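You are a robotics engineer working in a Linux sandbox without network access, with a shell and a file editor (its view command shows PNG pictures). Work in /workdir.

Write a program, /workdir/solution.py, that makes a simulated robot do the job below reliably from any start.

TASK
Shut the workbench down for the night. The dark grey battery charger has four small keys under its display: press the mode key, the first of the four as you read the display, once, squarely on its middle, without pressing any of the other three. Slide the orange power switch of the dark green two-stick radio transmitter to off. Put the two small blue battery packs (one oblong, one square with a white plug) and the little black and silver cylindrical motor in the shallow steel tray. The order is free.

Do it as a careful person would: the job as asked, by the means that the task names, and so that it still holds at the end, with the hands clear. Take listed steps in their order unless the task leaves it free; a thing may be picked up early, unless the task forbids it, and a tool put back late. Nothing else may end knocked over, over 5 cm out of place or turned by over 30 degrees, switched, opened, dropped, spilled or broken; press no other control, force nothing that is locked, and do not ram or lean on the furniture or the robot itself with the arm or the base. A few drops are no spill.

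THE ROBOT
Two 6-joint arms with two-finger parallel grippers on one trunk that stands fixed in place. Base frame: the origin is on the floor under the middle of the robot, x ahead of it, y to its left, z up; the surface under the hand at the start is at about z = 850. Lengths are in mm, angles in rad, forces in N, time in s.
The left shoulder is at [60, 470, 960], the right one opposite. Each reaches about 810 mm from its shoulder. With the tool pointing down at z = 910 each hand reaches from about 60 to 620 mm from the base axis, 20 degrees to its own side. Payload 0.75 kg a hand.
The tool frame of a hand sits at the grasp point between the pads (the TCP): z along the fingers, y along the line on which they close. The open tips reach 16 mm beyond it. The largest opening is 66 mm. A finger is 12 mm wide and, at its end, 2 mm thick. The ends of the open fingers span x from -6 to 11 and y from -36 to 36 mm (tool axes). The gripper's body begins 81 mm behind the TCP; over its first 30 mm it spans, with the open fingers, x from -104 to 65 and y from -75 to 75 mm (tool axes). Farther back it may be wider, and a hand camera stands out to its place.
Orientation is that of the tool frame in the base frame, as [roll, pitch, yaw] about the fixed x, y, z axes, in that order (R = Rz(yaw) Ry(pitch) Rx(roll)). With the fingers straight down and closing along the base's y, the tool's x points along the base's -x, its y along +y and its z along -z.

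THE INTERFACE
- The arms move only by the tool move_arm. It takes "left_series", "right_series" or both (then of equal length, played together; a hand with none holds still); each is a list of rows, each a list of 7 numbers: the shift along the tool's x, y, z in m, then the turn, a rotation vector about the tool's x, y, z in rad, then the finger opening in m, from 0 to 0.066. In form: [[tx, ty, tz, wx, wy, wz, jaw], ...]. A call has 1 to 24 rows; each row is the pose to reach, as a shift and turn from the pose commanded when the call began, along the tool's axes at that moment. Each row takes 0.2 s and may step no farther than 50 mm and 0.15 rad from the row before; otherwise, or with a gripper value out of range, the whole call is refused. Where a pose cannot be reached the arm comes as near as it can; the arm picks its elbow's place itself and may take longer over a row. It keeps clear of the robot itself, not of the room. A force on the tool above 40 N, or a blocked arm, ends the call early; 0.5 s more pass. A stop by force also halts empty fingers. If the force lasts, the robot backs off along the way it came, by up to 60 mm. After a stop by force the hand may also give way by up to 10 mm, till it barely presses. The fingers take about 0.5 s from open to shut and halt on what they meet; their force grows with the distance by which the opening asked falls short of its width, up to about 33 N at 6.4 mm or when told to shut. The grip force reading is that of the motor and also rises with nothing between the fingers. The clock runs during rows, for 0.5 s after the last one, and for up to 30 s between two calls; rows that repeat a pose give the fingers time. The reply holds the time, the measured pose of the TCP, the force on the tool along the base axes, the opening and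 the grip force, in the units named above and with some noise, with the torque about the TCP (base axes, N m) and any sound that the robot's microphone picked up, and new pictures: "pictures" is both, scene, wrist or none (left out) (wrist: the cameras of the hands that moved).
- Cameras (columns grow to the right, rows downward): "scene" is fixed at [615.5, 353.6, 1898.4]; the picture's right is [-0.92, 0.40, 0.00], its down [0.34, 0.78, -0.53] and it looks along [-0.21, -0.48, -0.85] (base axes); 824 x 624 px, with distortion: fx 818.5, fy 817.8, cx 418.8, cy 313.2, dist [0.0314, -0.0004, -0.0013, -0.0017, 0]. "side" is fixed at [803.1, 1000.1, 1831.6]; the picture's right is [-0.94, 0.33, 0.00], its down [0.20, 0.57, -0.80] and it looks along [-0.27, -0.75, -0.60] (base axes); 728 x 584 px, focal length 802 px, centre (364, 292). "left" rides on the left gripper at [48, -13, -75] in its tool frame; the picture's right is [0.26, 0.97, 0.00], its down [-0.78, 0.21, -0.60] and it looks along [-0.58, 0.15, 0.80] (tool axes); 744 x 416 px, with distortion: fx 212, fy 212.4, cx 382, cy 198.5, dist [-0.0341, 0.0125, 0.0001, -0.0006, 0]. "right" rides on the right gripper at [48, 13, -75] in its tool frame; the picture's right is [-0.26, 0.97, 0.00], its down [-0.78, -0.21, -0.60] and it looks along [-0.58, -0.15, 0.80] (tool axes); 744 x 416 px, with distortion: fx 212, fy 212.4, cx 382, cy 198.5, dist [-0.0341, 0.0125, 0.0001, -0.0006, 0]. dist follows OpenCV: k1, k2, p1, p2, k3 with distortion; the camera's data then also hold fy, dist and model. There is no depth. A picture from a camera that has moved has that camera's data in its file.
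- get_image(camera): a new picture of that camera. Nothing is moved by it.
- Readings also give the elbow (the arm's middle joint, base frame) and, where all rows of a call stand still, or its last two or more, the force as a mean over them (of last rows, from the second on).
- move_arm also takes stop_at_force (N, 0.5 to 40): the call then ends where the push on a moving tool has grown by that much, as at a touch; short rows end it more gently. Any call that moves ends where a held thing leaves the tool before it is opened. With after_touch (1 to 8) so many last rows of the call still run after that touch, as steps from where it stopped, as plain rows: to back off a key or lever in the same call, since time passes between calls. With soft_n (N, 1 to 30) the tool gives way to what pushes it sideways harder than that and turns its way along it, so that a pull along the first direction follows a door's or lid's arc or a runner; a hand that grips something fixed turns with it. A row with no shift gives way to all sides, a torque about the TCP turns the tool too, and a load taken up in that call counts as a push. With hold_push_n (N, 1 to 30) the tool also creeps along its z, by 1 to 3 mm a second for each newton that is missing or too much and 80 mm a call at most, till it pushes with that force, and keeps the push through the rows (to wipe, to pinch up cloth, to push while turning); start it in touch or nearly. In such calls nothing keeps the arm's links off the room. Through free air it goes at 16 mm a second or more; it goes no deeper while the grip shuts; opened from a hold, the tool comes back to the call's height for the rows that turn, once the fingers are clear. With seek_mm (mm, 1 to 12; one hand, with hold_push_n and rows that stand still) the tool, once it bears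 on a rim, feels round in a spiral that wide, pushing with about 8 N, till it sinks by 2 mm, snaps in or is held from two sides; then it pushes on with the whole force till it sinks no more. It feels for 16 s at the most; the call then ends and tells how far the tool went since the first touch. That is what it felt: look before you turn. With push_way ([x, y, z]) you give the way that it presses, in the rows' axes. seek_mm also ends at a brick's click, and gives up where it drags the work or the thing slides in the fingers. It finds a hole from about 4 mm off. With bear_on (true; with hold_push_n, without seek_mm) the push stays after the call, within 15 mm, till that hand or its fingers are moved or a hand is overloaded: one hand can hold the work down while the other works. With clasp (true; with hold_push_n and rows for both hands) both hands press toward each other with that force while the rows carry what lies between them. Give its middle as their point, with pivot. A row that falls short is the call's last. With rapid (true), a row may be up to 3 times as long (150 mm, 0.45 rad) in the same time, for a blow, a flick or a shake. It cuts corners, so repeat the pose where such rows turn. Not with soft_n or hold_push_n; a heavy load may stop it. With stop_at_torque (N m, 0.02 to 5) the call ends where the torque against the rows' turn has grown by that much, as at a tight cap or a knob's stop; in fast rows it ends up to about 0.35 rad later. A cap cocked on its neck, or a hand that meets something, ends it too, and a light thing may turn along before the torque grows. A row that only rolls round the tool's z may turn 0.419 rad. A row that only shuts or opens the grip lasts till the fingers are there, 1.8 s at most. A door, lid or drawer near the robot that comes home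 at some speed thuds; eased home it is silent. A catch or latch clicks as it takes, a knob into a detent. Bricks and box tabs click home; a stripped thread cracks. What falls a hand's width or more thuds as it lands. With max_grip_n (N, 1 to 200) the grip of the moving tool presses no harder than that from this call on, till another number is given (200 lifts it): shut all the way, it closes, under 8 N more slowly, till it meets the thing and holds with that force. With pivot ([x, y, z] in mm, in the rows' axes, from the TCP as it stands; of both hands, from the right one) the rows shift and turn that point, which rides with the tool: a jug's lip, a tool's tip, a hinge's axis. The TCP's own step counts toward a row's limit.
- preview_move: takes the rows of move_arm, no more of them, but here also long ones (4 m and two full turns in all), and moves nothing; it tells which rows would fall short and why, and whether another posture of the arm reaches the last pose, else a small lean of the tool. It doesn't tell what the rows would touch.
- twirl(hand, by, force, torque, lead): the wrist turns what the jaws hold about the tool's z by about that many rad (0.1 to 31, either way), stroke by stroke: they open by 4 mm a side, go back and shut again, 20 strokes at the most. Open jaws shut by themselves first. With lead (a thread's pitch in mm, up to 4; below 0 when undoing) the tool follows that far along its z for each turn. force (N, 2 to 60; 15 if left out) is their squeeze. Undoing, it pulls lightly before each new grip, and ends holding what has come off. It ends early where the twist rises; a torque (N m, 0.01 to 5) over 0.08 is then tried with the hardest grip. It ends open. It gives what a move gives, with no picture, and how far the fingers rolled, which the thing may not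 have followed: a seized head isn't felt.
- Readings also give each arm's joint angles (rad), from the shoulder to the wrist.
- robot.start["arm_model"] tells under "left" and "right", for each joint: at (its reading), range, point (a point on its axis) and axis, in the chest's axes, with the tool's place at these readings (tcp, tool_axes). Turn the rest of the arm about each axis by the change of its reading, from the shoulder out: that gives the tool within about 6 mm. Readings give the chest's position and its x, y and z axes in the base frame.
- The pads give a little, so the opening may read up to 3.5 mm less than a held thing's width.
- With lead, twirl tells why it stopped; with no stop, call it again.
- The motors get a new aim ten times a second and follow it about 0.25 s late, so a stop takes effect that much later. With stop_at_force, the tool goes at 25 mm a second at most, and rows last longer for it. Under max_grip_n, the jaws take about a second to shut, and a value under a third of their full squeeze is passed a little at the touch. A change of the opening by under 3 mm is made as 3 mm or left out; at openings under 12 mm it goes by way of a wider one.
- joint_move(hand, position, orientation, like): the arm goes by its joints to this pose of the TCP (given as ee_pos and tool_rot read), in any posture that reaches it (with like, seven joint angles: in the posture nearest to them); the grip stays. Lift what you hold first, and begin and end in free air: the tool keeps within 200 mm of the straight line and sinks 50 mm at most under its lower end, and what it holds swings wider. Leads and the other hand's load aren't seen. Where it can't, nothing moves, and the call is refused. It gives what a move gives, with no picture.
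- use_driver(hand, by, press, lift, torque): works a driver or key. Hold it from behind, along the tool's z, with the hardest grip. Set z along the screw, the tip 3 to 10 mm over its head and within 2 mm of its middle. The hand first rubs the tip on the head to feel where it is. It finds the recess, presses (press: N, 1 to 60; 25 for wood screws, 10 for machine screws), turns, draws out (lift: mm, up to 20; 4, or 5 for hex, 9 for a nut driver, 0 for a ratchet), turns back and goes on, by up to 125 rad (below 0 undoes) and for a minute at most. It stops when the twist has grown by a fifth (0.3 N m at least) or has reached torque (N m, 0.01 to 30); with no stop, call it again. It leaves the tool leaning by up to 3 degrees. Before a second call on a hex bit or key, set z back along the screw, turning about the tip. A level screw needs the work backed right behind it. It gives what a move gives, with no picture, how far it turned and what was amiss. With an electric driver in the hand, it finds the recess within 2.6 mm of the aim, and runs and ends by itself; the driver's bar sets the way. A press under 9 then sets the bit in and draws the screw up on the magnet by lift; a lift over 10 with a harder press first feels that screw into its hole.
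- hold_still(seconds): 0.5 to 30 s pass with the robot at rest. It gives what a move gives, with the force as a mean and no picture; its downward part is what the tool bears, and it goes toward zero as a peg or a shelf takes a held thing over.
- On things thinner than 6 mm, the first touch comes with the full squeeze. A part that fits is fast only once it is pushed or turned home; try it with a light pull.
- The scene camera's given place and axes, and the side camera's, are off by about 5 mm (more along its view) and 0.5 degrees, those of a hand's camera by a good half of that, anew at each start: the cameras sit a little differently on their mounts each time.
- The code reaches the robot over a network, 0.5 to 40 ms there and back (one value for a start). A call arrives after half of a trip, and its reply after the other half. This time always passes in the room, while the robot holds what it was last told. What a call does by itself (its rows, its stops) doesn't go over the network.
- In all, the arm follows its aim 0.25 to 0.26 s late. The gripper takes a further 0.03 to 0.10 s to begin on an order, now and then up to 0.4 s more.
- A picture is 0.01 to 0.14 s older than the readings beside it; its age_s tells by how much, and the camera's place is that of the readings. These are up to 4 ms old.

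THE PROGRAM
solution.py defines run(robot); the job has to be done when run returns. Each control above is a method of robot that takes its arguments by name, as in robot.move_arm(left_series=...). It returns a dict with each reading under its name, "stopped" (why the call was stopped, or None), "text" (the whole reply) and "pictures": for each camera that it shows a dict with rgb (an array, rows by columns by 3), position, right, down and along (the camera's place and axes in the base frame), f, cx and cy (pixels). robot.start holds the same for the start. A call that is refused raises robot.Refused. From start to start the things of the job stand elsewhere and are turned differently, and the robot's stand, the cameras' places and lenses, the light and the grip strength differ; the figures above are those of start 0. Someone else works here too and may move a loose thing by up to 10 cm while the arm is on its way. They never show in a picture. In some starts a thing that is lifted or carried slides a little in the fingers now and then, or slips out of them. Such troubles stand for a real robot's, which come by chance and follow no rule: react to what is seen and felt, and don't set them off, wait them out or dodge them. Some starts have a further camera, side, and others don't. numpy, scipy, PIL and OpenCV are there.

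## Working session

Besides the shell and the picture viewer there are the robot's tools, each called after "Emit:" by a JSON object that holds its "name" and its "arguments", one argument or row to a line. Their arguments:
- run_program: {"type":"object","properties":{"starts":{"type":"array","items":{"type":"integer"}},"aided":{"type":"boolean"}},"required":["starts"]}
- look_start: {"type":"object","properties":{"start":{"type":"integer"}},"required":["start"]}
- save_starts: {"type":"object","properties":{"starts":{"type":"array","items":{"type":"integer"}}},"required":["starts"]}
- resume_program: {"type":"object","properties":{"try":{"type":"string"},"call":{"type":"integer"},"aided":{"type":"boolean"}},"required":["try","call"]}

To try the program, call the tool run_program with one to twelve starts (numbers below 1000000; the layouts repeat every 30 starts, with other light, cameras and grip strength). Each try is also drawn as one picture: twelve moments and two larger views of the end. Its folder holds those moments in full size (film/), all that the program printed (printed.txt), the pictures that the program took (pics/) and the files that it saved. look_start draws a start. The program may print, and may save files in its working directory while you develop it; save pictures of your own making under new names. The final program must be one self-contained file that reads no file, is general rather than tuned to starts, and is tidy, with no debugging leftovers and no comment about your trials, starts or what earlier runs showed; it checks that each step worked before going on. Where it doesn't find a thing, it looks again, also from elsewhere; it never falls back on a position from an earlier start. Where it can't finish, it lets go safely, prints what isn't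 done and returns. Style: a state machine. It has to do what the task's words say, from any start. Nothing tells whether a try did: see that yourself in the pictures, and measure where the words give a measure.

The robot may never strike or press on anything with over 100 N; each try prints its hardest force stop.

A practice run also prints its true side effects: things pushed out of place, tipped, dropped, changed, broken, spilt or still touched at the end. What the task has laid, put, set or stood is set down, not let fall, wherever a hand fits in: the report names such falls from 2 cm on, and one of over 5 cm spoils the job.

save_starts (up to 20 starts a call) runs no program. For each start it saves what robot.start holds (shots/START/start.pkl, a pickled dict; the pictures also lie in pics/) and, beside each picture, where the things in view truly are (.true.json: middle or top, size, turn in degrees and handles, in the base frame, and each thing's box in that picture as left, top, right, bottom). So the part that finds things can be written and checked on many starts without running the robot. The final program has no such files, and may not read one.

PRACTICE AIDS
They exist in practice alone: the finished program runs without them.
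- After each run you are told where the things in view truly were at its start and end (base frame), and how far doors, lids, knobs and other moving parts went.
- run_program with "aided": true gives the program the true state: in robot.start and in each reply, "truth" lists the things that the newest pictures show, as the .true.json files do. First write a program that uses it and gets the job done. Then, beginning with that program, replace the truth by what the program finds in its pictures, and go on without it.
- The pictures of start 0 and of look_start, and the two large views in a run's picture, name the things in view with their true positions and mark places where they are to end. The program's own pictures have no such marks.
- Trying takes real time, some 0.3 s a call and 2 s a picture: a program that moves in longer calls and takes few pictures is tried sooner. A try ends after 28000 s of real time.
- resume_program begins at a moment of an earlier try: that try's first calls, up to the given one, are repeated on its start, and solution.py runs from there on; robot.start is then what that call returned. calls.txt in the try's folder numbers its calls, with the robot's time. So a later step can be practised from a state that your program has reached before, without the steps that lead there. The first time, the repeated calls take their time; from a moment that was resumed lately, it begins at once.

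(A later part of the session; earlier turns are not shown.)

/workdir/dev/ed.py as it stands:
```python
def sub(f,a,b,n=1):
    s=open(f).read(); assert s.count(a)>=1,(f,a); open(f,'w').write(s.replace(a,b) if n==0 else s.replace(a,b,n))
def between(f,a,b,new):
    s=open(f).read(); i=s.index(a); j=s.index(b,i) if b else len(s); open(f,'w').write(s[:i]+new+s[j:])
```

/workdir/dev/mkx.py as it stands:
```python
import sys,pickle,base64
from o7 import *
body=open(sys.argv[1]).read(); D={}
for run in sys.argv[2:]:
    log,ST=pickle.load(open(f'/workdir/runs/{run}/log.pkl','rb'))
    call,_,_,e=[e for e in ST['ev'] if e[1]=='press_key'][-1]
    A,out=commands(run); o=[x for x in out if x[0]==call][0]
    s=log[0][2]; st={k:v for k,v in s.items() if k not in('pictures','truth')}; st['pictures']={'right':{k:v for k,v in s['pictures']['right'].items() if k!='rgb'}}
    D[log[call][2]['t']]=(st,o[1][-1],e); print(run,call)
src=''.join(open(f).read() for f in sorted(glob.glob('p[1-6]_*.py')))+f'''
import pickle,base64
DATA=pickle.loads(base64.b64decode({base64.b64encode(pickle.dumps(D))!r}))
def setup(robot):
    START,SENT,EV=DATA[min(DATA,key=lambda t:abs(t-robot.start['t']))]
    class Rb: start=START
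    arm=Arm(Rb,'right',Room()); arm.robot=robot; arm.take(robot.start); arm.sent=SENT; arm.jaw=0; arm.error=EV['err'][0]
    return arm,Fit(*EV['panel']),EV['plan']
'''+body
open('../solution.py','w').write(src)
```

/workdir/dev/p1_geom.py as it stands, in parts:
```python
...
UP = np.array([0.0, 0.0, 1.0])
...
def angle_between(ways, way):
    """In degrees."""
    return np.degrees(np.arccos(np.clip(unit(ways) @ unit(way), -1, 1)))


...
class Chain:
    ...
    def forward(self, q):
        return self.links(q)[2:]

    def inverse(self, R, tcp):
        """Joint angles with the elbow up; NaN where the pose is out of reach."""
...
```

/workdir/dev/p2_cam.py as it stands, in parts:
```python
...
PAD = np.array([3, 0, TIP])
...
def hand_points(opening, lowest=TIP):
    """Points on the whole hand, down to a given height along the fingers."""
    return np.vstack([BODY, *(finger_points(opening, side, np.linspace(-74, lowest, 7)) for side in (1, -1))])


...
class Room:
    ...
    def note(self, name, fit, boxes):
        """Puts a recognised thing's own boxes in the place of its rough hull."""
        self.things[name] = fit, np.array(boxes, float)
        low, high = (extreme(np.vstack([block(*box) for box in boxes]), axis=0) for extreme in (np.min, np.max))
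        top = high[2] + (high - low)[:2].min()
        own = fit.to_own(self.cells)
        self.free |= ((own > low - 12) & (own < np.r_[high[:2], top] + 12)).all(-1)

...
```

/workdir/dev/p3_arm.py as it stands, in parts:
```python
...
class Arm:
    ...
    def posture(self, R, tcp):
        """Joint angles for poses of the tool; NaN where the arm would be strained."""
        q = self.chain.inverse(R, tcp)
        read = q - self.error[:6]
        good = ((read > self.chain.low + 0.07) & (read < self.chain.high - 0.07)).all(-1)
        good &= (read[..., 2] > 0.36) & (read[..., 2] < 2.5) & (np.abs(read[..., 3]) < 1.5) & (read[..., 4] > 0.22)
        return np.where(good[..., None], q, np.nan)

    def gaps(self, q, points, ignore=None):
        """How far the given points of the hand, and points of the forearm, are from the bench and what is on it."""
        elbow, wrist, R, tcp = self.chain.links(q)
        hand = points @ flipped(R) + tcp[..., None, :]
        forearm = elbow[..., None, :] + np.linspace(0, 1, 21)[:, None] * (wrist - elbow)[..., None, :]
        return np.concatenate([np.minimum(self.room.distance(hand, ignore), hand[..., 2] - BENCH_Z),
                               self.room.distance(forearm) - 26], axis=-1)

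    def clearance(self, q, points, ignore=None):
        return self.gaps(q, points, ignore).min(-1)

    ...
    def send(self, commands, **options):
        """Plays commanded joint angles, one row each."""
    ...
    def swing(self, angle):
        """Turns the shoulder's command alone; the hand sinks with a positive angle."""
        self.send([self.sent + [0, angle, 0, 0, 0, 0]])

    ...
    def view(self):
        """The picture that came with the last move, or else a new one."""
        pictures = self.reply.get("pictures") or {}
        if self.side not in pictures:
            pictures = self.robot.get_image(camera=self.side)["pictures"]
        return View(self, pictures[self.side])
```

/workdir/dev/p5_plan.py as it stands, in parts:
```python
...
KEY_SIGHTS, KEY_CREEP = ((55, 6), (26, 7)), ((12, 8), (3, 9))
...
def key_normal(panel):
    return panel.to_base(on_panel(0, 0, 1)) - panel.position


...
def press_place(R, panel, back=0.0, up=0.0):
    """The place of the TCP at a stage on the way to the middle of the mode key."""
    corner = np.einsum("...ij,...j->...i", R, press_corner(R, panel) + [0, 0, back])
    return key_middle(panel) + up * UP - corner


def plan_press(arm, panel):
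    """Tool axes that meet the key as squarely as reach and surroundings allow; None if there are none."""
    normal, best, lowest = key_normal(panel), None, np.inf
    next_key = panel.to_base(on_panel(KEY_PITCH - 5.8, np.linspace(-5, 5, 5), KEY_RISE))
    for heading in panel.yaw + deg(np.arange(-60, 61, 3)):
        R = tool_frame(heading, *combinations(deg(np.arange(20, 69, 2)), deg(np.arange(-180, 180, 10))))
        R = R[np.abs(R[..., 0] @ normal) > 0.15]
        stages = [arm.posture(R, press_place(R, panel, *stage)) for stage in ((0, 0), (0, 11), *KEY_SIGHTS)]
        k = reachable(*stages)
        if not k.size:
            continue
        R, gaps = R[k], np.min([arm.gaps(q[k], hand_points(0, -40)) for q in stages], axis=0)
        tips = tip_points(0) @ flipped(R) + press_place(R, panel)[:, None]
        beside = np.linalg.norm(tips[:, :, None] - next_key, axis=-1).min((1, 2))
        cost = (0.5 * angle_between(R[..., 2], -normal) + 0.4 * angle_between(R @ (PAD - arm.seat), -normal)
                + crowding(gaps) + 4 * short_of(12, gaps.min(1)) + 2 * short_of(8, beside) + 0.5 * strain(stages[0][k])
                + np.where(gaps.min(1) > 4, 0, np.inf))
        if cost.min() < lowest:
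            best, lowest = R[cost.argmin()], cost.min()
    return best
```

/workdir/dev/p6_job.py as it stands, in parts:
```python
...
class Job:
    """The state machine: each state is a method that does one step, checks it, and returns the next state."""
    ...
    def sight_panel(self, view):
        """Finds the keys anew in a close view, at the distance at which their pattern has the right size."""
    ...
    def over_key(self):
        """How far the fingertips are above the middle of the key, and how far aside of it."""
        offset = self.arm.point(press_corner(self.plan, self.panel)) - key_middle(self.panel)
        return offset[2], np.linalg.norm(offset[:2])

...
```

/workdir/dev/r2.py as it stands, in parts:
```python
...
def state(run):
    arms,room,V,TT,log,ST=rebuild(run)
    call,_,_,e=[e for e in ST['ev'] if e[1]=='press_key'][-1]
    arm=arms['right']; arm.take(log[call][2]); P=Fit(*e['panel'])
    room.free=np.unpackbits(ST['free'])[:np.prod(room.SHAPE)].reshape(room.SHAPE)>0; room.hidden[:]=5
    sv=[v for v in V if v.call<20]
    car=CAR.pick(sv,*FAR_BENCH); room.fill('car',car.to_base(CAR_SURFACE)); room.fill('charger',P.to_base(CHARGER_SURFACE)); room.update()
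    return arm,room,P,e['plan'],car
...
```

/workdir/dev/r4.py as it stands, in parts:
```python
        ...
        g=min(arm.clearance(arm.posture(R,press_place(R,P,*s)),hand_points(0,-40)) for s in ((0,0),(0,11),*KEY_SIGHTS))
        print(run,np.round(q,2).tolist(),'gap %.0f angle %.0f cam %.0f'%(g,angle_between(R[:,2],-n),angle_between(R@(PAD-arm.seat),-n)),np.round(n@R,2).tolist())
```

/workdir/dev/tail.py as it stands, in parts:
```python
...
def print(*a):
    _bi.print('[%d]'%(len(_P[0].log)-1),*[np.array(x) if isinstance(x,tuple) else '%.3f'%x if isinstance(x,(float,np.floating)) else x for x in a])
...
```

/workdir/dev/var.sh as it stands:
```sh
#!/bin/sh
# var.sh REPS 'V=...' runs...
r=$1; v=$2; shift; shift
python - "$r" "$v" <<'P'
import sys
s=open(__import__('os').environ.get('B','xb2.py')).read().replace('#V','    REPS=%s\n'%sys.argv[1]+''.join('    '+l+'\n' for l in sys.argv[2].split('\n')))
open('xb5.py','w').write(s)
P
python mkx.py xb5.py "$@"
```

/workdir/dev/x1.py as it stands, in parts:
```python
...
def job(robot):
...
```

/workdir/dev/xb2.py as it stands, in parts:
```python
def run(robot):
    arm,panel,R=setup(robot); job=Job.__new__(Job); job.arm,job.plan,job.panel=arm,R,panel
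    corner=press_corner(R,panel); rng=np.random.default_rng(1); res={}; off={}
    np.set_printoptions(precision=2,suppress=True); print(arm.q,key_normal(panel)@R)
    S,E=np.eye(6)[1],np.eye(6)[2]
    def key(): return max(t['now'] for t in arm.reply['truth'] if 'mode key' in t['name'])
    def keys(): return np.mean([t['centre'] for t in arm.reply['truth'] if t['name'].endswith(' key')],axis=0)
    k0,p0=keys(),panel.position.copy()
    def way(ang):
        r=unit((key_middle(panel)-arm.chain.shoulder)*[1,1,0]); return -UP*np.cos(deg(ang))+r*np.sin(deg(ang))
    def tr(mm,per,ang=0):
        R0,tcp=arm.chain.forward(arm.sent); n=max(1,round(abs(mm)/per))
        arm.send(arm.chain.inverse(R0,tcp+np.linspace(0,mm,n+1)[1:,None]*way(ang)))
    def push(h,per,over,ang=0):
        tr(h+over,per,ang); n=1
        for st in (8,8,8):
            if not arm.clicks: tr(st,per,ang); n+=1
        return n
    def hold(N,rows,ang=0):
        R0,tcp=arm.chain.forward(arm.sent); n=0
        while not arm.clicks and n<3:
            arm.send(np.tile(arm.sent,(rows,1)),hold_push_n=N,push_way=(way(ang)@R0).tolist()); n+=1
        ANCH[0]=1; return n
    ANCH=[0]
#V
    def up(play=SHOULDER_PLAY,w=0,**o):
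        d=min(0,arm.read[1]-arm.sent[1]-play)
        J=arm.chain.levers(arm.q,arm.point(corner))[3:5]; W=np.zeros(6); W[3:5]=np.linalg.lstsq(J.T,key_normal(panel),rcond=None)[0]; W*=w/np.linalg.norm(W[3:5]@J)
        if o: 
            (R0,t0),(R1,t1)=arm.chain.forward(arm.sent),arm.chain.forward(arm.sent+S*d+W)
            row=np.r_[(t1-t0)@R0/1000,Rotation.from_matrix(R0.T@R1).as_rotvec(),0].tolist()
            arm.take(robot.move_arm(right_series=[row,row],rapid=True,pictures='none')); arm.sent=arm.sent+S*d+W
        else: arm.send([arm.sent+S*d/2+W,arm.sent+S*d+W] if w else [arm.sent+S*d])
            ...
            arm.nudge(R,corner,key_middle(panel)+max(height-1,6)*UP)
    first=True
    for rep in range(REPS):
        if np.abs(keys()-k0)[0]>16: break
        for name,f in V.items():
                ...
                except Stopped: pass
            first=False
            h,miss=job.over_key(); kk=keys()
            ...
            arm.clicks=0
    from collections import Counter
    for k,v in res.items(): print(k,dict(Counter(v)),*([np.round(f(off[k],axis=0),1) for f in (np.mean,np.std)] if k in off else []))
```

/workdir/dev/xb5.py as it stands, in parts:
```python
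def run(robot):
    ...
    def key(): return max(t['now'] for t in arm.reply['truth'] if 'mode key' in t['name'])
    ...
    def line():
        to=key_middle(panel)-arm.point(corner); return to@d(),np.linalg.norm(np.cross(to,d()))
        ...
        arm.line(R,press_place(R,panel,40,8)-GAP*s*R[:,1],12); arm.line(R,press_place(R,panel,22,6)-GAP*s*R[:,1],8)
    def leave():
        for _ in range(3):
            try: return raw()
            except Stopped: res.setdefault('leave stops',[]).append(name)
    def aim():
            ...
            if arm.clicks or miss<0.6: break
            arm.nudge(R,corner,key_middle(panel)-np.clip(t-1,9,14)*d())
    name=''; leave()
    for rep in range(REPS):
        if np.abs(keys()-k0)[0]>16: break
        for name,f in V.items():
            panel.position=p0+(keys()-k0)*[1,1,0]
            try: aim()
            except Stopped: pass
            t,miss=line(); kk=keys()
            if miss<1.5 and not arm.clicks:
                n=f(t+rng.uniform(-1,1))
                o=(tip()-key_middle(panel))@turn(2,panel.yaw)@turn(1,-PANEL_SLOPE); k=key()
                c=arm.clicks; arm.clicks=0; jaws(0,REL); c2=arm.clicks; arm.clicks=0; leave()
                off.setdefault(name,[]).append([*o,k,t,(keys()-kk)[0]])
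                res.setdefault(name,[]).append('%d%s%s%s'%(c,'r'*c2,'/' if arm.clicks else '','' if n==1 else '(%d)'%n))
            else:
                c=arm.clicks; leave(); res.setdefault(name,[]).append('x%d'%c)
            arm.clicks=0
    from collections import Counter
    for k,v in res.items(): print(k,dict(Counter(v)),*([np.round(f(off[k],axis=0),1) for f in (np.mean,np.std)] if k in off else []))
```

Emit:
{"name": "resume_program", "arguments": {
  "try": "040_start22",
  "call": 84,
  "aided": true
}}

```text
start 22: the program ran to its end; ended at 1064 s after 605 calls; force stops 2, the hardest at 40 N; side effects: none; picture: runs/044_start22/film.png
truly, at the start (base frame, mm): charger mode key middle [759.0, -212.0, 883.0], slid to -0.0 (shut 0.0, open 1.0); radio power switch middle [406.0, 100.0, 892.0], slid to 10.0 (shut 0.0, open 10.0); flat battery pack middle [248.0, -242.0, 856.0], turned 14.0 degrees; steel parts tray top [420.0, -130.0, 852.0], turned -90.0 degrees; small battery pack middle [299.0, -116.0, 855.0], turned 99.0 degrees; brushless motor middle [323.0, -216.0, 858.0], turned 120.0 degrees; charger minus key middle [761.0, -230.0, 883.0], slid to -0.0 (shut 0.0, open 1.0); charger plus key middle [764.0, -248.0, 883.0], slid to -0.0 (shut 0.0, open 1.0); charger start key middle [766.0, -265.0, 883.0], slid to -0.0 (shut 0.0, open 1.0); steering stick middle [434.0, 54.0, 913.0], turned to 0.0 degrees (shut 0.0, open 25.0); throttle stick middle [434.0, 146.0, 913.0], turned to -0.0 degrees (shut 0.0, open 25.0); radio transmitter middle [434.0, 100.0, 869.0], turned -90.0 degrees; steel parts tray middle [420.0, -130.0, 860.0], turned -90.0 degrees; front right wheel middle [581.0, -280.0, 966.0], turned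 to -0.0 degrees (shut 0.0, open 360.0); cleaning brush middle [580.0, 170.0, 867.0], turned -10.0 degrees; front left wheel middle [581.0, -382.0, 938.0], turned to -0.0 degrees (shut 0.0, open 360.0)
truly, at the end (base frame, mm): charger mode key middle [761.0, -212.0, 883.0], slid to -0.0 (shut 0.0, open 1.0); radio power switch middle [394.0, 100.0, 892.0], slid to -0.0 (shut 0.0, open 10.0); flat battery pack middle [421.0, -161.0, 858.0], turned 89.0 degrees; steel parts tray top [420.0, -130.0, 852.0], turned -90.0 degrees; small battery pack middle [425.0, -100.0, 857.0], turned 174.0 degrees; brushless motor middle [408.0, -130.0, 860.0], turned 121.0 degrees; charger minus key middle [764.0, -230.0, 883.0], slid to -0.0 (shut 0.0, open 1.0); charger plus key middle [766.0, -247.0, 883.0], slid to -0.0 (shut 0.0, open 1.0); charger start key middle [769.0, -265.0, 883.0], slid to -0.0 (shut 0.0, open 1.0); rear right wheel middle [736.0, -280.0, 966.0], turned to 0.0 degrees (shut 0.0, open 360.0); battery charger middle [809.0, -232.0, 881.0], turned 142.0 degrees; crawler battery socket middle [682.0, -293.0, 948.0], turned 90.0 degrees; cream pack plug middle [690.0, -258.0, 1012.0], turned 99.0 degrees; controller lead middle [684.0, -298.0, 971.0]; battery strap middle [675.0, -269.0, 1005.0], turned to 176.2 degrees (shut 0.0, open 180.0); controller lead middle [680.0, -298.0, 971.0]
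truly, parts that move: charger mode key slides from 0 (shut) to 1 (open) mm: -0 at the start, -0 to 1.2 on the way, -0 at the end; radio power switch slides from 0 (shut) to 10 (open) mm: 10 at the start, -0 to 10 on the way, -0 at the end; charger minus key slides from 0 (shut) to 1 (open) mm: -0 at the start, -0 to -0 on the way, -0 at the end; charger plus key slides from 0 (shut) to 1 (open) mm: -0 at the start, -0 to -0 on the way, -0 at the end; charger start key slides from 0 (shut) to 1 (open) mm: -0 at the start, -0 to -0 on the way, -0 at the end; steering stick turns from 0 (shut) to 25 (open) degrees: 0 at the start, 0 to 0 on the way, 0 at the end; throttle stick turns from 0 (shut) to 25 (open) degrees: -0 at the start, -0 to -0 on the way, -0 at the end; front right wheel turns from 0 (shut) to 360 (open) degrees: -0 at the start, -0 to -0 on the way, -0 at the end
[ 0.53 -0.25  0.4  -1.    0.77 -0.68] [ 0.35 -0.52 -0.78]
fast {'x1': 7, '3/': 1, '2': 3, '3': 5, 'x0': 4} [-2.2  0.   0.   1.  10.6  0.1] [1.1 0.5 0.9 0.4 1.5 0.3]
6 {'3': 8, '1': 1, 'x1': 6, '7': 1, '2': 3, 'x0': 1} [-2.2 -0.6 -0.1  1.1 12.3  0.1] [0.7 0.5 0.4 0.2 1.7 0.1]
3 {'2': 7, '4': 3, 'x0': 2, '3': 3, 'x1': 3, '1': 2} [-2.4 -0.8 -0.2  1.2 12.   0.1] [0.7 0.4 0.3 0.1 1.5 0.1]
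```

```bash
for r in 033 036 037 038 039; do echo "== $r"; cat /workdir/runs/${r}_start*/printed.txt | cut -c1-200; done; grep -n "^    V=" /workdir/dev/old/* 2>/dev/null | head; ls /workdir/runs/037_start16
```

```text
== 033
2.6 9 z 1 1 1 2 1 1 1 1 1 1(2) 1 1 1 1 1(2) 1(2) 1 1 [ 1.5 -0.7 -1.2] [0.8 0.5 0.4]
1.3 9 z 2 1 1 1 1 1 1 1(2) 1 1 1 1 1(2) 2 1 1(2) 1 1(2) [ 1.3 -0.6 -1.4] [0.9 0.4 0.5]
6 14 z 1 1 1 1 1 1 1 1 1 1 1 2 1 1 1 1 1 1 [ 1.7 -0.4 -1.6] [0.6 0.6 0.3]
2.6 9 w 2 1 1 1 1 1 1 1 1 1 1 2 1 1 1(2) x1 1 1 [ 2.6 -0.4 -1.4] [1.  0.5 0.3]
6 14 w 1 1 1 1 1/1 1 1 1 1 1 1 1 2/1 1 1 1/1 1 1 [ 2.5 -0.3 -1.6] [1.  0.6 0.4]
== 036
6 14 0 {'1/3': 8, '1/2': 8, '1/5': 1, '1/1': 3, '1/4': 1, 'x0': 1, '1': 4, '2': 1, '2/2': 1} [ 1.3  0.  -1.5] [0.8 0.  0.3]
6 14 -15 {'2/3': 2, '1/3': 8, '1/2': 12, '1/1': 5, 'x1': 1} [-1.9  0.1 -1.4] [0.7 0.1 0.1]
10 16 -8 {'1/3': 11, '1/4': 3, '1/2': 9, '1/1': 2, 'x1': 1, 'x2': 1, '2/2': 1} [-0.7  0.1 -1.8] [0.6 0.2 0.2]
16 16 -8 {'1/1': 1, '1/4': 2, '1/3': 5, '1/2': 6, '2/1': 1, '2/2': 5, '2/3': 6, '2/3(-1)': 1, '2': 1} [-0.8  0.1 -1.9] [0.4 0.2 0.2]
tap 6 12 -8 {'2': 23, '3': 4, 'x0': 1} [-4.3  0.  10.2] [1.3 0.1 1.6]
tap 20 13 -8 {'2': 17, '3': 8, '4': 1, '3/2(-1)': 1, '2/3(-1)': 1} [-4.3  0.1  9.3] [1.6 0.2 3.4]
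== 037
mix 12 10 5 {'1(0)': 2, '2': 6, '1': 3, '2(0)': 5, '2/18': 4, '1/18': 3, 'x0': 1} [-0.1  0.  -1.3] [0.7 0.1 0.4]
mix 10 20 0 {'2': 5, '2(0)': 2, '1(0)': 8, '2/18': 3, '1': 1, '1/18': 2, '2/0': 1, '1/0(0)': 1, '2/18(0)': 1} [-0.6  0.  -1. ] [1.2 0.1 0.5]
mix 8 10 8 {'2': 6, '1': 3, '1(0)': 6, '1/0': 2, '2/0': 2, '2(0)': 2, 'x0': 1, '2/18': 1, 'x1': 1} [-0.3  0.  -1.2] [0.9 0.1 0.5]
ptr 12 12 0 {'1': 10, '1(0)': 5, '1/0(0)': 1, '1/18': 4, '2(0)': 2, '1/0': 1, '1/18(0)': 1} [ 0.3  0.1 -1.3] [0.8 0.1 0.5]
ptr 10 10 -15 {'2/0': 1, '2': 4, '1': 5, '1/0': 1, '1(0)': 7, '2(0)': 1, 'x0': 1, '4/18(-1)': 1, '1/18': 1, '1/18(0)': 1, '2/18': 1} [ 0.   0.1 -1.2] [0.9 0.3 0.4]
small 1.3 -6 0 {'1': 20, '2': 2, '1/18': 2} [ 0.   0.  -0.8] [0.8 0.  0.4]
small 1.3 -6 2 {'1': 20, 'x0': 1, '2': 2, '1/18': 1} [ 0.3  0.  -0.7] [0.7 0.1 0.3]
leave stops {'mix 10 20 0': 1, 'ptr 12 12 0': 1, 'small 1.3 -6 2': 1}
== 038
6 12 0 {'1': 32, '2': 1, 'x0': 2, '1(2)': 1} [ 1.8  0.  -2.1] [0.7 0.1 0.3]
9 13 0 {'1': 29, '2': 5, 'x0': 1, '1(2)': 1} [ 1.6  0.  -2.2] [0.7 0.1 0.4]
4 11 0 {'1': 32, '1(2)': 1, '2': 2, 'x0': 1} [ 1.6  0.  -2. ] [0.7 0.  0.4]
6 10 9 {'1': 26, '1/0': 2, '2': 5, '1(2)': 2, 'x0': 1} [ 2.1  0.  -2.1] [1.1 0.1 0.2]
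9 11 9 {'2': 14, '1': 17, '3': 1, '4(-1)': 1, '2/0': 2, '1/0': 1} [ 2.2  0.1 -2.2] [0.9 0.3 0.2]
== 039
6 12 0 {'1': 23, '1(2)': 10, '2': 1, '1/0': 1, '2(2)': 1} [ 0.3  0.  -4. ] [0.8 0.  0.4]
9 13 0 {'1': 24, '2': 5, 'x0': 1, '2(2)': 1, '1(2)': 5} [-0.1  0.  -4.1] [0.9 0.1 0.4]
4 11 0 {'1': 18, '1/0(2)': 1, '1(2)': 15, '2/0(2)': 1, '2': 1} [ 0.2  0.  -4. ] [1.  0.  0.4]
6 10 9 {'1/0': 6, '2': 5, '1': 22, '6(-1)': 1, '1(2)': 2} [ 0.6  0.  -4.1] [0.8 0.1 0.3]
9 11 9 {'1': 18, '2/0': 3, '2': 7, '1/0': 4, 'x0': 1, '1(2)': 3} [ 0.8  0.  -4.1] [0.8 0.1 0.3]
calls.txt
film
film.png
printed.txt
solution.py
```

```bash
cd /workdir/dev; python - <<'E'
from ed import *
sub('xb2.py','    ANCH=[0]\n','''    ANCH=[0]; ZERO=[]; GAPS={}
    def gap(): return job.over_key()[0]-(np.median(ZERO)+1.4 if ZERO else 0.5)
    def near(g,rows):
        for _ in range(12):
            if gap()<g+0.8 or arm.clicks: break
            tr(np.clip(0.7*(gap()-g),1.3,4),9)
        if arm.clicks: return 0
        g=gap(); R0,tcp=arm.chain.forward(arm.sent); arm.send(arm.chain.inverse(R0,tcp-np.cumsum(rows)[:,None]*UP)); n=1
        while not arm.clicks and n<4: tr(8,8); n+=1
        ZERO.append(job.over_key()[0]); GAPS.setdefault(str(rows),[]).append((g,arm.clicks)); return n
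''')
sub('xb2.py',"    from collections import Counter\n","""    from collections import Counter
    for k,v in GAPS.items(): print(k,'gaps',np.histogram([g for g,c in v],[-9,0,1,2,3,4,9])[0],'doubles at',*['%.1f'%g for g,c in v if c>1])
""")
E
./var.sh 32 "V={'a':lambda h:near(rng.uniform(1,3),(12,6)),'b':lambda h:near(rng.uniform(1,3),(4,12,4)),'c':lambda h:near(rng.uniform(1,3),(7,7,5))}
LV={'sw':lambda:up(),'sw65':lambda:up(0.065)}; LEAVES=list(LV)" 041_start24 041_start27 041_start17
```

```text
041_start24 29
041_start27 31
041_start17 33
```

Emit:
{"name": "resume_program", "arguments": {
  "try": "041_start24",
  "call": 29,
  "aided": true
}}

```text
start 24: the program ran to its end; ended at 1462 s after 1295 calls; force stops 9, the hardest at 40 N; side effects: none; picture: runs/045_start24/film.png
truly, at the start (base frame, mm): charger mode key middle [759.0, -262.0, 883.0], slid to -0.0 (shut 0.0, open 1.0); radio power switch middle [406.0, 118.0, 892.0], slid to 10.0 (shut 0.0, open 10.0); flat battery pack middle [330.0, -182.0, 856.0], turned -130.0 degrees; steel parts tray top [420.0, -112.0, 852.0], turned -90.0 degrees; small battery pack middle [332.0, -31.0, 855.0], turned 18.0 degrees; brushless motor middle [453.0, -248.0, 858.0], turned -65.0 degrees; charger minus key middle [761.0, -280.0, 883.0], slid to -0.0 (shut 0.0, open 1.0); charger plus key middle [764.0, -298.0, 883.0], slid to -0.0 (shut 0.0, open 1.0); charger start key middle [766.0, -315.0, 883.0], slid to -0.0 (shut 0.0, open 1.0); steering stick middle [434.0, 72.0, 913.0], turned to 0.0 degrees (shut 0.0, open 25.0); throttle stick middle [434.0, 164.0, 913.0], turned to -0.0 degrees (shut 0.0, open 25.0); radio transmitter middle [434.0, 118.0, 869.0], turned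 -90.0 degrees; steel parts tray middle [420.0, -112.0, 860.0], turned -90.0 degrees; front right wheel middle [581.0, -330.0, 966.0], turned to -0.0 degrees (shut 0.0, open 360.0); right steering knuckle middle [581.0, -340.0, 963.0], turned to 0.0 degrees (shut 0.0, open 28.0); steering tie rod middle [566.0, -382.0, 957.0], turned to -0.0 degrees (shut 0.0, open 30.0)
truly, at the end (base frame, mm): charger mode key middle [777.0, -254.0, 883.0], slid to -0.0 (shut 0.0, open 1.0); radio power switch middle [406.0, 118.0, 892.0], slid to 10.0 (shut 0.0, open 10.0); flat battery pack middle [330.0, -182.0, 856.0], turned -130.0 degrees; steel parts tray top [420.0, -112.0, 852.0], turned -90.0 degrees; small battery pack middle [332.0, -31.0, 855.0], turned 18.0 degrees; brushless motor middle [453.0, -248.0, 858.0], turned -65.0 degrees; charger minus key middle [777.0, -272.0, 883.0], slid to -0.0 (shut 0.0, open 1.0); charger plus key middle [778.0, -290.0, 883.0], slid to -0.0 (shut 0.0, open 1.0); charger start key middle [778.0, -308.0, 883.0], slid to -0.0 (shut 0.0, open 1.0); rear right wheel middle [736.0, -330.0, 966.0], turned to -0.0 degrees (shut 0.0, open 360.0); battery charger middle [822.0, -279.0, 881.0], turned 8.0 degrees; pack wire middle [829.0, -181.0, 884.0]; crawler battery socket middle [682.0, -343.0, 948.0], turned 90.0 degrees; pack wire middle [834.0, -179.0, 880.0]; three-pin crimp housing middle [834.0, -191.0, 856.0], turned 63.0 degrees; cream pack plug middle [690.0, -308.0, 1009.0], turned 96.0 degrees
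truly, parts that move: charger mode key slides from 0 (shut) to 1 (open) mm: -0 at the start, -0 to 1.2 on the way, -0 at the end; radio power switch slides from 0 (shut) to 10 (open) mm: 10 at the start, 10 to 10 on the way, 10 at the end; charger minus key slides from 0 (shut) to 1 (open) mm: -0 at the start, -0 to -0 on the way, -0 at the end; charger plus key slides from 0 (shut) to 1 (open) mm: -0 at the start, -0 to -0 on the way, -0 at the end; charger start key slides from 0 (shut) to 1 (open) mm: -0 at the start, -0 to -0 on the way, -0 at the end; steering stick turns from 0 (shut) to 25 (open) degrees: 0 at the start, 0 to 0 on the way, 0 at the end; throttle stick turns from 0 (shut) to 25 (open) degrees: -0 at the start, -0 to -0 on the way, -0 at the end; front right wheel turns from 0 (shut) to 360 (open) degrees: -0 at the start, -0 to -0 on the way, -0 at the end
[ 0.45 -0.39  0.68 -1.19  0.61 -0.84] [ 0.51 -0.39 -0.76]
a sw65 key -0.00 h 23.5 (4, (29.9)) 4
b sw key -0.00 h 19.2 (4, (19.3)) 4
c sw key -0.00 h 18.0 (1, (18.0)) 1
b sw key 1.20 h 0.1 (1, (1.3)) (1, (2.8)) (1, (11.3)) 1
b sw key 1.20 h -0.8 (0, (-0.0)) (1, (0.2)) (1, (0.9)) (1, (3.4)) (1, (8.7)) 1
(12, 6) gaps [ 0  3 12 11  5  0] doubles at
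(4, 12, 4) gaps [ 1  5 13  8  4  0] doubles at
(7, 7, 5) gaps [ 1  8  7 12  3  0] doubles at
L sw {0: 50, 4: 1, 1: 3} [1.2 0.3 1. ] [0.2 3.6 3.6]
a {'1': 30, 'x4': 1, '1/': 1} [ 1.6  0.  -1.1] [0.8 0.3 0.4]
b {'1': 28, 'x4': 1, '1/': 3} [ 1.9  0.2 -1.3] [0.5 0.4 0.4]
c {'1': 31, 'x1': 1} [ 1.6  0.2 -1.2] [0.5 0.4 0.4]
L sw65 {0: 38, 4: 1} [1.2 0.3 4.7] [0.2 3.8 5. ]
leave stops {'c': 3, 'a': 3, 'b': 3}
```

```bash
cd /workdir/dev; sed -i 's/if np.abs(keys()-k0)\[0\]>16: break/if np.abs(keys()-k0)[0]>10: break/' xb2.py; ./var.sh 34 "V={'a':lambda h:near(rng.uniform(1,4),(12,4)),'c':lambda h:near(rng.uniform(1,4),(7,7,3)),'p':lambda h:push(h,5.5,14)}
LV={'sw65':lambda:up(0.065),'rap70':lambda:up(0.07,r=1)}; LEAVES=list(LV)" 041_start24 041_start27 041_start17 040_start22 040_start23 040_start26
```

```text
041_start24 29
041_start27 31
041_start17 33
040_start22 84
040_start23 123
040_start26 80
```

Emit:
{"name": "resume_program", "arguments": {
  "try": "041_start27",
  "call": 31,
  "aided": true
}}

```text
start 27: the program ran to its end; ended at 1490 s after 1204 calls; force stops 0; side effects: none; picture: runs/046_start27/film.png
truly, at the start (base frame, mm): charger mode key middle [759.0, -312.0, 883.0], slid to -0.0 (shut 0.0, open 1.0); radio power switch middle [406.0, 182.0, 892.0], slid to 10.0 (shut 0.0, open 10.0); flat battery pack middle [290.0, -219.0, 856.0], turned -25.0 degrees; steel parts tray top [420.0, -48.0, 852.0], turned -90.0 degrees; small battery pack middle [280.0, 6.0, 855.0], turned 165.0 degrees; brushless motor middle [348.0, -117.0, 858.0], turned -148.0 degrees; charger minus key middle [761.0, -330.0, 883.0], slid to -0.0 (shut 0.0, open 1.0); charger plus key middle [764.0, -348.0, 883.0], slid to -0.0 (shut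 0.0, open 1.0); charger start key middle [766.0, -365.0, 883.0], slid to -0.0 (shut 0.0, open 1.0); steering stick middle [434.0, 136.0, 913.0], turned to 0.0 degrees (shut 0.0, open 25.0); throttle stick middle [434.0, 228.0, 913.0], turned to -0.0 degrees (shut 0.0, open 25.0); radio transmitter middle [434.0, 182.0, 869.0], turned -90.0 degrees; steel parts tray middle [420.0, -48.0, 860.0], turned -90.0 degrees; front left wheel middle [581.0, -482.0, 938.0], turned to -0.0 degrees (shut 0.0, open 360.0); cleaning brush middle [580.0, 252.0, 867.0], turned -10.0 degrees; steering tie rod middle [566.0, -432.0, 957.0], turned to -0.0 degrees (shut 0.0, open 30.0)
truly, at the end (base frame, mm): charger mode key middle [760.0, -312.0, 883.0], slid to -0.0 (shut 0.0, open 1.0); radio power switch middle [406.0, 182.0, 892.0], slid to 10.0 (shut 0.0, open 10.0); flat battery pack middle [290.0, -219.0, 856.0], turned -25.0 degrees; steel parts tray top [420.0, -48.0, 852.0], turned -90.0 degrees; small battery pack middle [280.0, 6.0, 855.0], turned 165.0 degrees; brushless motor middle [348.0, -117.0, 858.0], turned -148.0 degrees; charger minus key middle [763.0, -329.0, 883.0], slid to -0.0 (shut 0.0, open 1.0); charger plus key middle [765.0, -347.0, 883.0], slid to -0.0 (shut 0.0, open 1.0); charger start key middle [768.0, -365.0, 883.0], slid to -0.0 (shut 0.0, open 1.0); rear right wheel middle [736.0, -380.0, 966.0], turned to -0.0 degrees (shut 0.0, open 360.0); battery charger middle [808.0, -332.0, 881.0], turned 145.0 degrees; cream pack plug middle [690.0, -358.0, 1009.0], turned 96.0 degrees; controller lead middle [680.0, -398.0, 971.0]; battery strap middle [675.0, -368.0, 1003.0], turned to 180.0 degrees (shut 0.0, open 180.0); cream pack balance plug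 middle [656.0, -376.0, 988.0], turned -35.0 degrees; pack wire middle [689.0, -385.0, 1003.0]
truly, parts that move: charger mode key slides from 0 (shut) to 1 (open) mm: -0 at the start, -0 to 1.2 on the way, -0 at the end; radio power switch slides from 0 (shut) to 10 (open) mm: 10 at the start, 10 to 10 on the way, 10 at the end; charger minus key slides from 0 (shut) to 1 (open) mm: -0 at the start, -0 to -0 on the way, -0 at the end; charger plus key slides from 0 (shut) to 1 (open) mm: -0 at the start, -0 to -0 on the way, -0 at the end; charger start key slides from 0 (shut) to 1 (open) mm: -0 at the start, -0 to -0 on the way, -0 at the end; steering stick turns from 0 (shut) to 25 (open) degrees: 0 at the start, 0 to 0 on the way, 0 at the end; throttle stick turns from 0 (shut) to 25 (open) degrees: -0 at the start, -0 to -0 on the way, -0 at the end; front left wheel turns from 0 (shut) to 360 (open) degrees: -0 at the start, -0 to -0 on the way, -0 at the end
[ 0.37 -0.46  0.78 -1.1   0.61 -1.07] [ 0.55 -0.24 -0.8 ]
c rap70 key 1.20 h -0.0 (1, (9.7)) 1
(12, 4) gaps [ 0  3  5 13 11  1] doubles at 2.5 2.7 3.3
(7, 7, 3) gaps [ 0  0 11 10  9  2] doubles at 1.7 2.6
L sw65 {0: 42} [1.1 0.4 4.6] [0.3 1.  1.8]
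a {'1': 30, '2': 3, 'x0': 1} [ 2.2  0.  -0.8] [0.9 0.1 0.2]
c {'1': 29, 'x0': 2, '2': 2, '1/': 1} [ 2.4  0.  -0.9] [0.8 0.1 0.2]
p {'1': 30, '2': 4} [ 2.2  0.  -0.8] [0.7 0.  0.2]
L rap70 {0: 59, 1: 1} [1.2 0.3 8.2] [0.2 0.8 2.1]
```

Emit:
{"name": "resume_program", "arguments": {
  "try": "040_start22",
  "call": 84,
  "aided": true
}}

```text
start 22: the program ran to its end; ended at 1567 s after 1162 calls; force stops 0; side effects: none; picture: runs/047_start22/film.png
truly, at the start (base frame, mm): charger mode key middle [759.0, -212.0, 883.0], slid to -0.0 (shut 0.0, open 1.0); radio power switch middle [406.0, 100.0, 892.0], slid to 10.0 (shut 0.0, open 10.0); flat battery pack middle [248.0, -242.0, 856.0], turned 14.0 degrees; steel parts tray top [420.0, -130.0, 852.0], turned -90.0 degrees; small battery pack middle [299.0, -116.0, 855.0], turned 99.0 degrees; brushless motor middle [323.0, -216.0, 858.0], turned 120.0 degrees; charger minus key middle [761.0, -230.0, 883.0], slid to -0.0 (shut 0.0, open 1.0); charger plus key middle [764.0, -248.0, 883.0], slid to -0.0 (shut 0.0, open 1.0); charger start key middle [766.0, -265.0, 883.0], slid to -0.0 (shut 0.0, open 1.0); steering stick middle [434.0, 54.0, 913.0], turned to 0.0 degrees (shut 0.0, open 25.0); throttle stick middle [434.0, 146.0, 913.0], turned to -0.0 degrees (shut 0.0, open 25.0); radio transmitter middle [434.0, 100.0, 869.0], turned -90.0 degrees; steel parts tray middle [420.0, -130.0, 860.0], turned -90.0 degrees; front right wheel middle [581.0, -280.0, 966.0], turned to -0.0 degrees (shut 0.0, open 360.0); cleaning brush middle [580.0, 170.0, 867.0], turned -10.0 degrees; front left wheel middle [581.0, -382.0, 938.0], turned to -0.0 degrees (shut 0.0, open 360.0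)
truly, at the end (base frame, mm): charger mode key middle [759.0, -212.0, 883.0], slid to -0.0 (shut 0.0, open 1.0); radio power switch middle [394.0, 100.0, 892.0], slid to -0.0 (shut 0.0, open 10.0); flat battery pack middle [421.0, -161.0, 858.0], turned 89.0 degrees; steel parts tray top [420.0, -130.0, 852.0], turned -90.0 degrees; small battery pack middle [425.0, -100.0, 857.0], turned 174.0 degrees; brushless motor middle [408.0, -130.0, 860.0], turned 121.0 degrees; charger minus key middle [762.0, -229.0, 883.0], slid to -0.0 (shut 0.0, open 1.0); charger plus key middle [765.0, -247.0, 883.0], slid to -0.0 (shut 0.0, open 1.0); charger start key middle [767.0, -265.0, 883.0], slid to -0.0 (shut 0.0, open 1.0); rear right wheel middle [736.0, -280.0, 966.0], turned to -0.0 degrees (shut 0.0, open 360.0); battery charger middle [807.0, -232.0, 881.0], turned 147.0 degrees; crawler battery socket middle [682.0, -293.0, 948.0], turned 90.0 degrees; cream pack plug middle [690.0, -258.0, 1009.0], turned 96.0 degrees; controller lead middle [684.0, -298.0, 971.0]; controller lead middle [680.0, -298.0, 971.0]; battery strap middle [675.0, -268.0, 1003.0], turned to 180.0 degrees (shut 0.0, open 180.0)
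truly, parts that move: charger mode key slides from 0 (shut) to 1 (open) mm: -0 at the start, -0 to 1.2 on the way, -0 at the end; radio power switch slides from 0 (shut) to 10 (open) mm: 10 at the start, -0 to 10 on the way, -0 at the end; charger minus key slides from 0 (shut) to 1 (open) mm: -0 at the start, -0 to -0 on the way, -0 at the end; charger plus key slides from 0 (shut) to 1 (open) mm: -0 at the start, -0 to -0 on the way, -0 at the end; charger start key slides from 0 (shut) to 1 (open) mm: -0 at the start, -0 to -0 on the way, -0 at the end; steering stick turns from 0 (shut) to 25 (open) degrees: 0 at the start, 0 to 0 on the way, 0 at the end; throttle stick turns from 0 (shut) to 25 (open) degrees: -0 at the start, -0 to -0 on the way, -0 at the end; front right wheel turns from 0 (shut) to 360 (open) degrees: -0 at the start, -0 to -0 on the way, -0 at the end
[ 0.53 -0.25  0.4  -1.    0.77 -0.68] [ 0.35 -0.52 -0.78]
a rap70 key -0.00 h 1.6 (1, (5.2)) (1, (11.1)) 1
(12, 4) gaps [3 9 8 6 4 3] doubles at 1.8 4.5
(7, 7, 3) gaps [3 8 5 8 6 3] doubles at
L sw65 {0: 45} [ 1.2 -0.3  2.3] [0.2 0.7 2.5]
a {'1': 31, '2': 2, 'x0': 1} [ 0.9  0.  -1. ] [0.8 0.  0.2]
c {'1': 33, 'x0': 1} [ 1.  0. -1.] [0.8 0.  0.2]
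p {'1': 33, 'x0': 1} [ 1.1  0.  -0.8] [0.8 0.1 0.2]
L rap70 {0: 56, 1: 1} [ 1.2 -0.4  5.1] [0.2 0.4 4.3]
```

```bash
cd /workdir/dev; python - <<'E'
from ed import *
s=open('xb2.py').read()
s=s.replace("def run(robot):\n    arm,panel,R=setup(robot); job=Job.__new__(Job); job.arm,job.plan,job.panel=arm,R,panel\n","""def run(robot):
    arm,panel,R=setup(robot); job=Job.__new__(Job); job.arm,job.plan,job.panel=arm,R,panel
    arm.swing(-0.06)
    for rv in PLANS:
        arm.line(R,press_place(R,job.panel,55,6),10); job.plan=R=Rotation.from_rotvec(rv).as_matrix()
        for st in KEY_SIGHTS:
            arm.line(R,press_place(R,job.panel,*st),10,pictures='wrist'); job.sight_panel(arm.view())
        trial(robot,job,arm,job.panel,R)
def trial(robot,job,arm,panel,R):
""").replace("first=True","first=False")
open('xb8.py','w').write(s)
sub('mkx.py',"'''+body","PLANS={os.environ.get('PLANS')}\n'''+body")
sub('mkx.py',"src=''.join(open(f).read() for f in sorted(glob.glob('p[1-6]_*.py')))","import os,re\nsrc=re.sub(r'\\n *print\\(\"panel\".*','',''.join(open(f).read() for f in sorted(glob.glob('p[1-6]_*.py'))))")
E
cat > r5.py <<'E'
import rp,inspect
from r2 import *
src=open('p5_plan.py').read(); src=src[src.index('def plan_press'):]
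arm,room,P,R0,car=state(sys.argv[1]); n=key_normal(P); out=[]
for extra in sys.argv[2:]:
    G=dict(vars(rp)); exec(src.replace('+ np.where(gaps.min(1) > 4','+ (lambda nx,ny,nz,b: %s)(*(normal@R).T,stages[0][k,2]) + np.where(gaps.min(1) > 4'%extra),G)
    R=G['plan_press'](arm,P); q=arm.posture(R,press_place(R,P))
    g=min(arm.clearance(arm.posture(R,press_place(R,P,*s)),hand_points(0,-40)) for s in ((0,0),(0,11),*KEY_SIGHTS))
    print(extra,np.round(q,2).tolist(),'gap %.0f angle %.0f cam %.0f'%(g,angle_between(R[:,2],-n),angle_between(R@(PAD-arm.seat),-n)),np.round(n@R,2).tolist(),file=sys.stderr)
    out.append(np.round(Rotation.from_matrix(R).as_rotvec(),4).tolist())
print(out)
E
PLANS=$(python r5.py 041_start27 "200*abs(ny+.56)+100*abs(b-.75)" "200*abs(ny+.56)+100*abs(b-.45)" "200*abs(ny-.2)+100*abs(b-.45)") B=xb8.py ./var.sh 22 "V={'c':lambda h:near(rng.uniform(1,4),(7,7,3)),'p':lambda h:push(h,5.5,14)}
LV={'sw65':lambda:up(0.065)}; LEAVES=list(LV)" 041_start27
```

```text
041_start27 31200*abs(ny+.56)+100*abs(b-.75) [0.39, -0.41, 0.72, -1.12, 0.69, -0.33] gap 16 angle 38 cam 40 [0.3, -0.54, -0.79]
200*abs(ny+.56)+100*abs(b-.45) [0.42, -0.29, 0.45, -0.99, 0.93, -0.23] gap 22 angle 39 cam 43 [0.25, -0.58, -0.78]
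200*abs(ny-.2)+100*abs(b-.45) [0.4, -0.31, 0.45, -0.87, 0.9, -1.93] gap 14 angle 35 cam 8 [0.52, 0.24, -0.82]
```

Emit:
{"name": "resume_program", "arguments": {
  "try": "041_start27",
  "call": 31,
  "aided": true
}}

```text
start 27: the program ran to its end; ended at 2005 s after 1705 calls; force stops 71, the hardest at 40 N; side effects: none; picture: runs/048_start27/film.png
truly, at the start (base frame, mm): charger mode key middle [759.0, -312.0, 883.0], slid to -0.0 (shut 0.0, open 1.0); radio power switch middle [406.0, 182.0, 892.0], slid to 10.0 (shut 0.0, open 10.0); flat battery pack middle [290.0, -219.0, 856.0], turned -25.0 degrees; steel parts tray top [420.0, -48.0, 852.0], turned -90.0 degrees; small battery pack middle [280.0, 6.0, 855.0], turned 165.0 degrees; brushless motor middle [348.0, -117.0, 858.0], turned -148.0 degrees; charger minus key middle [761.0, -330.0, 883.0], slid to -0.0 (shut 0.0, open 1.0); charger plus key middle [764.0, -348.0, 883.0], slid to -0.0 (shut 0.0, open 1.0); charger start key middle [766.0, -365.0, 883.0], slid to -0.0 (shut 0.0, open 1.0); steering stick middle [434.0, 136.0, 913.0], turned to 0.0 degrees (shut 0.0, open 25.0); throttle stick middle [434.0, 228.0, 913.0], turned to -0.0 degrees (shut 0.0, open 25.0); radio transmitter middle [434.0, 182.0, 869.0], turned -90.0 degrees; steel parts tray middle [420.0, -48.0, 860.0], turned -90.0 degrees; front left wheel middle [581.0, -482.0, 938.0], turned to -0.0 degrees (shut 0.0, open 360.0); cleaning brush middle [580.0, 252.0, 867.0], turned -10.0 degrees; steering tie rod middle [566.0, -432.0, 957.0], turned to -0.0 degrees (shut 0.0, open 30.0)
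truly, at the end (base frame, mm): charger mode key middle [768.0, -308.0, 883.0], slid to -0.0 (shut 0.0, open 1.0); radio power switch middle [406.0, 182.0, 892.0], slid to 10.0 (shut 0.0, open 10.0); flat battery pack middle [290.0, -219.0, 856.0], turned -25.0 degrees; steel parts tray top [420.0, -48.0, 852.0], turned -90.0 degrees; small battery pack middle [280.0, 6.0, 855.0], turned 165.0 degrees; brushless motor middle [348.0, -117.0, 858.0], turned -148.0 degrees; charger minus key middle [770.0, -326.0, 883.0], slid to -0.0 (shut 0.0, open 1.0); charger plus key middle [772.0, -344.0, 883.0], slid to -0.0 (shut 0.0, open 1.0); charger start key middle [773.0, -362.0, 883.0], slid to -0.0 (shut 0.0, open 1.0); rear right wheel middle [736.0, -380.0, 966.0], turned to -0.0 degrees (shut 0.0, open 360.0); battery charger middle [815.0, -331.0, 881.0], turned 74.0 degrees; pack wire middle [829.0, -231.0, 884.0]; cream pack plug middle [690.0, -358.0, 1009.0], turned 96.0 degrees; pack wire middle [834.0, -229.0, 880.0]; battery strap middle [675.0, -368.0, 1003.0], turned to 180.0 degrees (shut 0.0, open 180.0); three-pin crimp housing middle [834.0, -241.0, 856.0], turned 63.0 degrees
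truly, parts that move: charger mode key slides from 0 (shut) to 1 (open) mm: -0 at the start, -0 to 1.2 on the way, -0 at the end; radio power switch slides from 0 (shut) to 10 (open) mm: 10 at the start, 10 to 10 on the way, 10 at the end; charger minus key slides from 0 (shut) to 1 (open) mm: -0 at the start, -0 to -0 on the way, -0 at the end; charger plus key slides from 0 (shut) to 1 (open) mm: -0 at the start, -0 to -0 on the way, -0 at the end; charger start key slides from 0 (shut) to 1 (open) mm: -0 at the start, -0 to -0 on the way, -0 at the end; steering stick turns from 0 (shut) to 25 (open) degrees: 0 at the start, 0 to 0 on the way, 0 at the end; throttle stick turns from 0 (shut) to 25 (open) degrees: -0 at the start, -0 to -0 on the way, -0 at the end; front left wheel turns from 0 (shut) to 360 (open) degrees: -0 at the start, -0 to -0 on the way, -0 at the end
[ 0.42 -0.51  0.85 -1.14  0.7  -0.28] [ 0.29 -0.54 -0.79]
p sw65 key 0.40 h 2.1 (2, (6.1)) (2, (14.9)) 2
(7, 7, 3) gaps [2 3 4 4 6 2] doubles at
L sw65 {0: 43, 2: 1} [ 1.1 -0.1  4.4] [0.3 1.5 2.9]
c {'1': 21, 'x0': 1} [ 1.9  0.2 -1.5] [0.5 0.3 0.3]
leave stops {'p': 1}
p {'1/': 1, '1': 20, 'x0': 1} [ 1.8 -0.  -1.2] [0.7 0.3 0.2]
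[ 0.45 -0.37  0.53 -1.    0.95 -0.21] [ 0.24 -0.57 -0.78]
c sw65 key -0.00 h 10.0 (1, (10.0)) 1
c sw65 key -0.00 h 7.9 (1, (8.4)) 1
p sw65 key 1.20 h 0.6 (1, (2.2)) (1, (11.2)) 1
p sw65 key 1.20 h 0.5 (1, (3.4)) (1, (10.8)) 1
c sw65 key 0.60 h 1.5 (1, (2.1)) (1, (10.9)) 1
p sw65 key 0.80 h 1.3 (1, (5.7)) (1, (16.0)) 1
p sw65 key 0.20 h 2.6 (2, (5.8)) (2, (15.5)) 2
p sw65 key 0.30 h 1.3 (2, (4.3)) (2, (9.3)) 2
p sw65 key -0.00 h 2.2 (1, (9.3)) 1
c sw65 key 0.10 h 2.1 (1, (4.3)) (1, (11.5)) 1
p sw65 key -0.00 h 7.5 (2, (10.3)) 2
(7, 7, 3) gaps [0 4 5 6 6 0] doubles at 3.1 1.2
leave stops {'c': 17, 'p': 19}
L sw65 {1: 8, 0: 33, 2: 3} [0.6 3.5 6.2] [0.6 4.3 4.1]
c {'1/': 4, '1': 15, '2': 2, '1(0)': 1} [ 1.5  0.  -0.8] [0.6 0.2 0.4]
p {'2': 1, '1': 14, '1/': 7} [ 1.5  0.  -0.7] [0.5 0.  0.2]
[ 0.42 -0.37  0.49 -0.87  0.93 -1.93] [ 0.51  0.21 -0.83]
p sw65 key 0.40 h 0.1 (1, (4.4)) (1, (9.8)) 1
c sw65 key 1.00 h 0.8 (1, (3.5)) (1, (9.0)) 1
c sw65 key -0.00 h 0.9 (1, (6.1)) (1, (10.8)) 1
p sw65 key 0.90 h -0.3 (1, (0.6)) (1, (7.9)) (1, (14.0)) 1
c sw65 key 1.20 h 0.5 (1, (1.9)) (1, (7.3)) (1, (11.4)) 1
c sw65 key 0.60 h 1.0 (1, (7.9)) (1, (14.7)) 1
c sw65 key -0.00 h 6.3 (2, (4.5)) (2, (15.8)) 2
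p sw65 key -0.00 h 4.1 (1, (10.1)) 1
p sw65 key 1.00 h 0.4 (1, (1.2)) (1, (7.7)) (1, (11.7)) 1
c sw65 key 0.70 h 0.8 (1, (1.4)) (1, (6.0)) (1, (17.9)) 1
(7, 7, 3) gaps [2 1 8 4 4 0] doubles at 1.1
leave stops {'c': 19, 'p': 15}
L sw65 {0: 32, 1: 9, 2: 1} [0.7 1.7 4.8] [0.6 3.2 3.7]
c {'1': 13, '1/': 5, '1(0)': 2, 'x2': 1, '2': 1} [ 1.3  0.1 -1.3] [0.6 0.2 0.4]
p {'1': 16, '1/': 4, '2': 1, '0(4)': 1} [ 1.2  0.  -0.9] [1.1 0.1 1. ]
```

```bash
cd /workdir/dev; python - <<'E'
from ed import *
between('xb8.py','    def up(','    def leave():','''    def up(play,e=0,rows=2):
        d=min(0,arm.read[1]-arm.sent[1]-play)
        arm.send(arm.sent+np.linspace(0,1,rows+1)[1:,None]*(S*d-E*e/1000))
    def F(): return np.linalg.norm(arm.reply['right_contact_force'])
    def raw():
        k,f0=key(),F(); lv=LEAVES[rng.integers(len(LEAVES))]; st='a'; h1=f1=f2=np.nan
        try:
            LV[lv](); h1,f1=job.over_key()[0],F(); st='b'
            for _ in range(6):
                if job.over_key()[0]>8: break
                arm.swing(-0.01)
            st='c'; f2=F(); arm.friction.note(arm.q,np.array([0,-1,0,0,0,0]),arm.read-arm.sent)
            arm.line(R,press_place(R,panel,32,10),12); arm.line(R,press_place(R,panel,26,7),8); st=''
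        finally:
            if k>0.9: res.setdefault('L '+lv,[]).append('%d%s'%(arm.clicks,st)); off.setdefault('L '+lv,[]).append([f0,f1,f2,h1])
''')
sub('xb8.py','(np.mean,np.std)','(np.nanmean,np.nanstd)')
sub('xb8.py',"except Stopped: res.setdefault('leave stops',[]).append(name)","except Stopped: pass")
E
PLANS=$(python r5.py 041_start27 "200*abs(ny+.56)+100*abs(b-.4)") B=xb8.py ./var.sh 90 "V={'p':lambda h:push(h,5.5,14)}
LV={'e0':lambda:up(0.06),'e20':lambda:up(0.06,20),'e35':lambda:up(0.06,35),'e20r4':lambda:up(0.06,20,4),'e35r4':lambda:up(0.06,35,4)}; LEAVES=list(LV)" 041_start27
```

```text
041_start27 31200*abs(ny+.56)+100*abs(b-.4) [0.41, -0.28, 0.41, -0.93, 0.95, -0.3] gap 20 angle 37 cam 41 [0.25, -0.55, -0.79]
```

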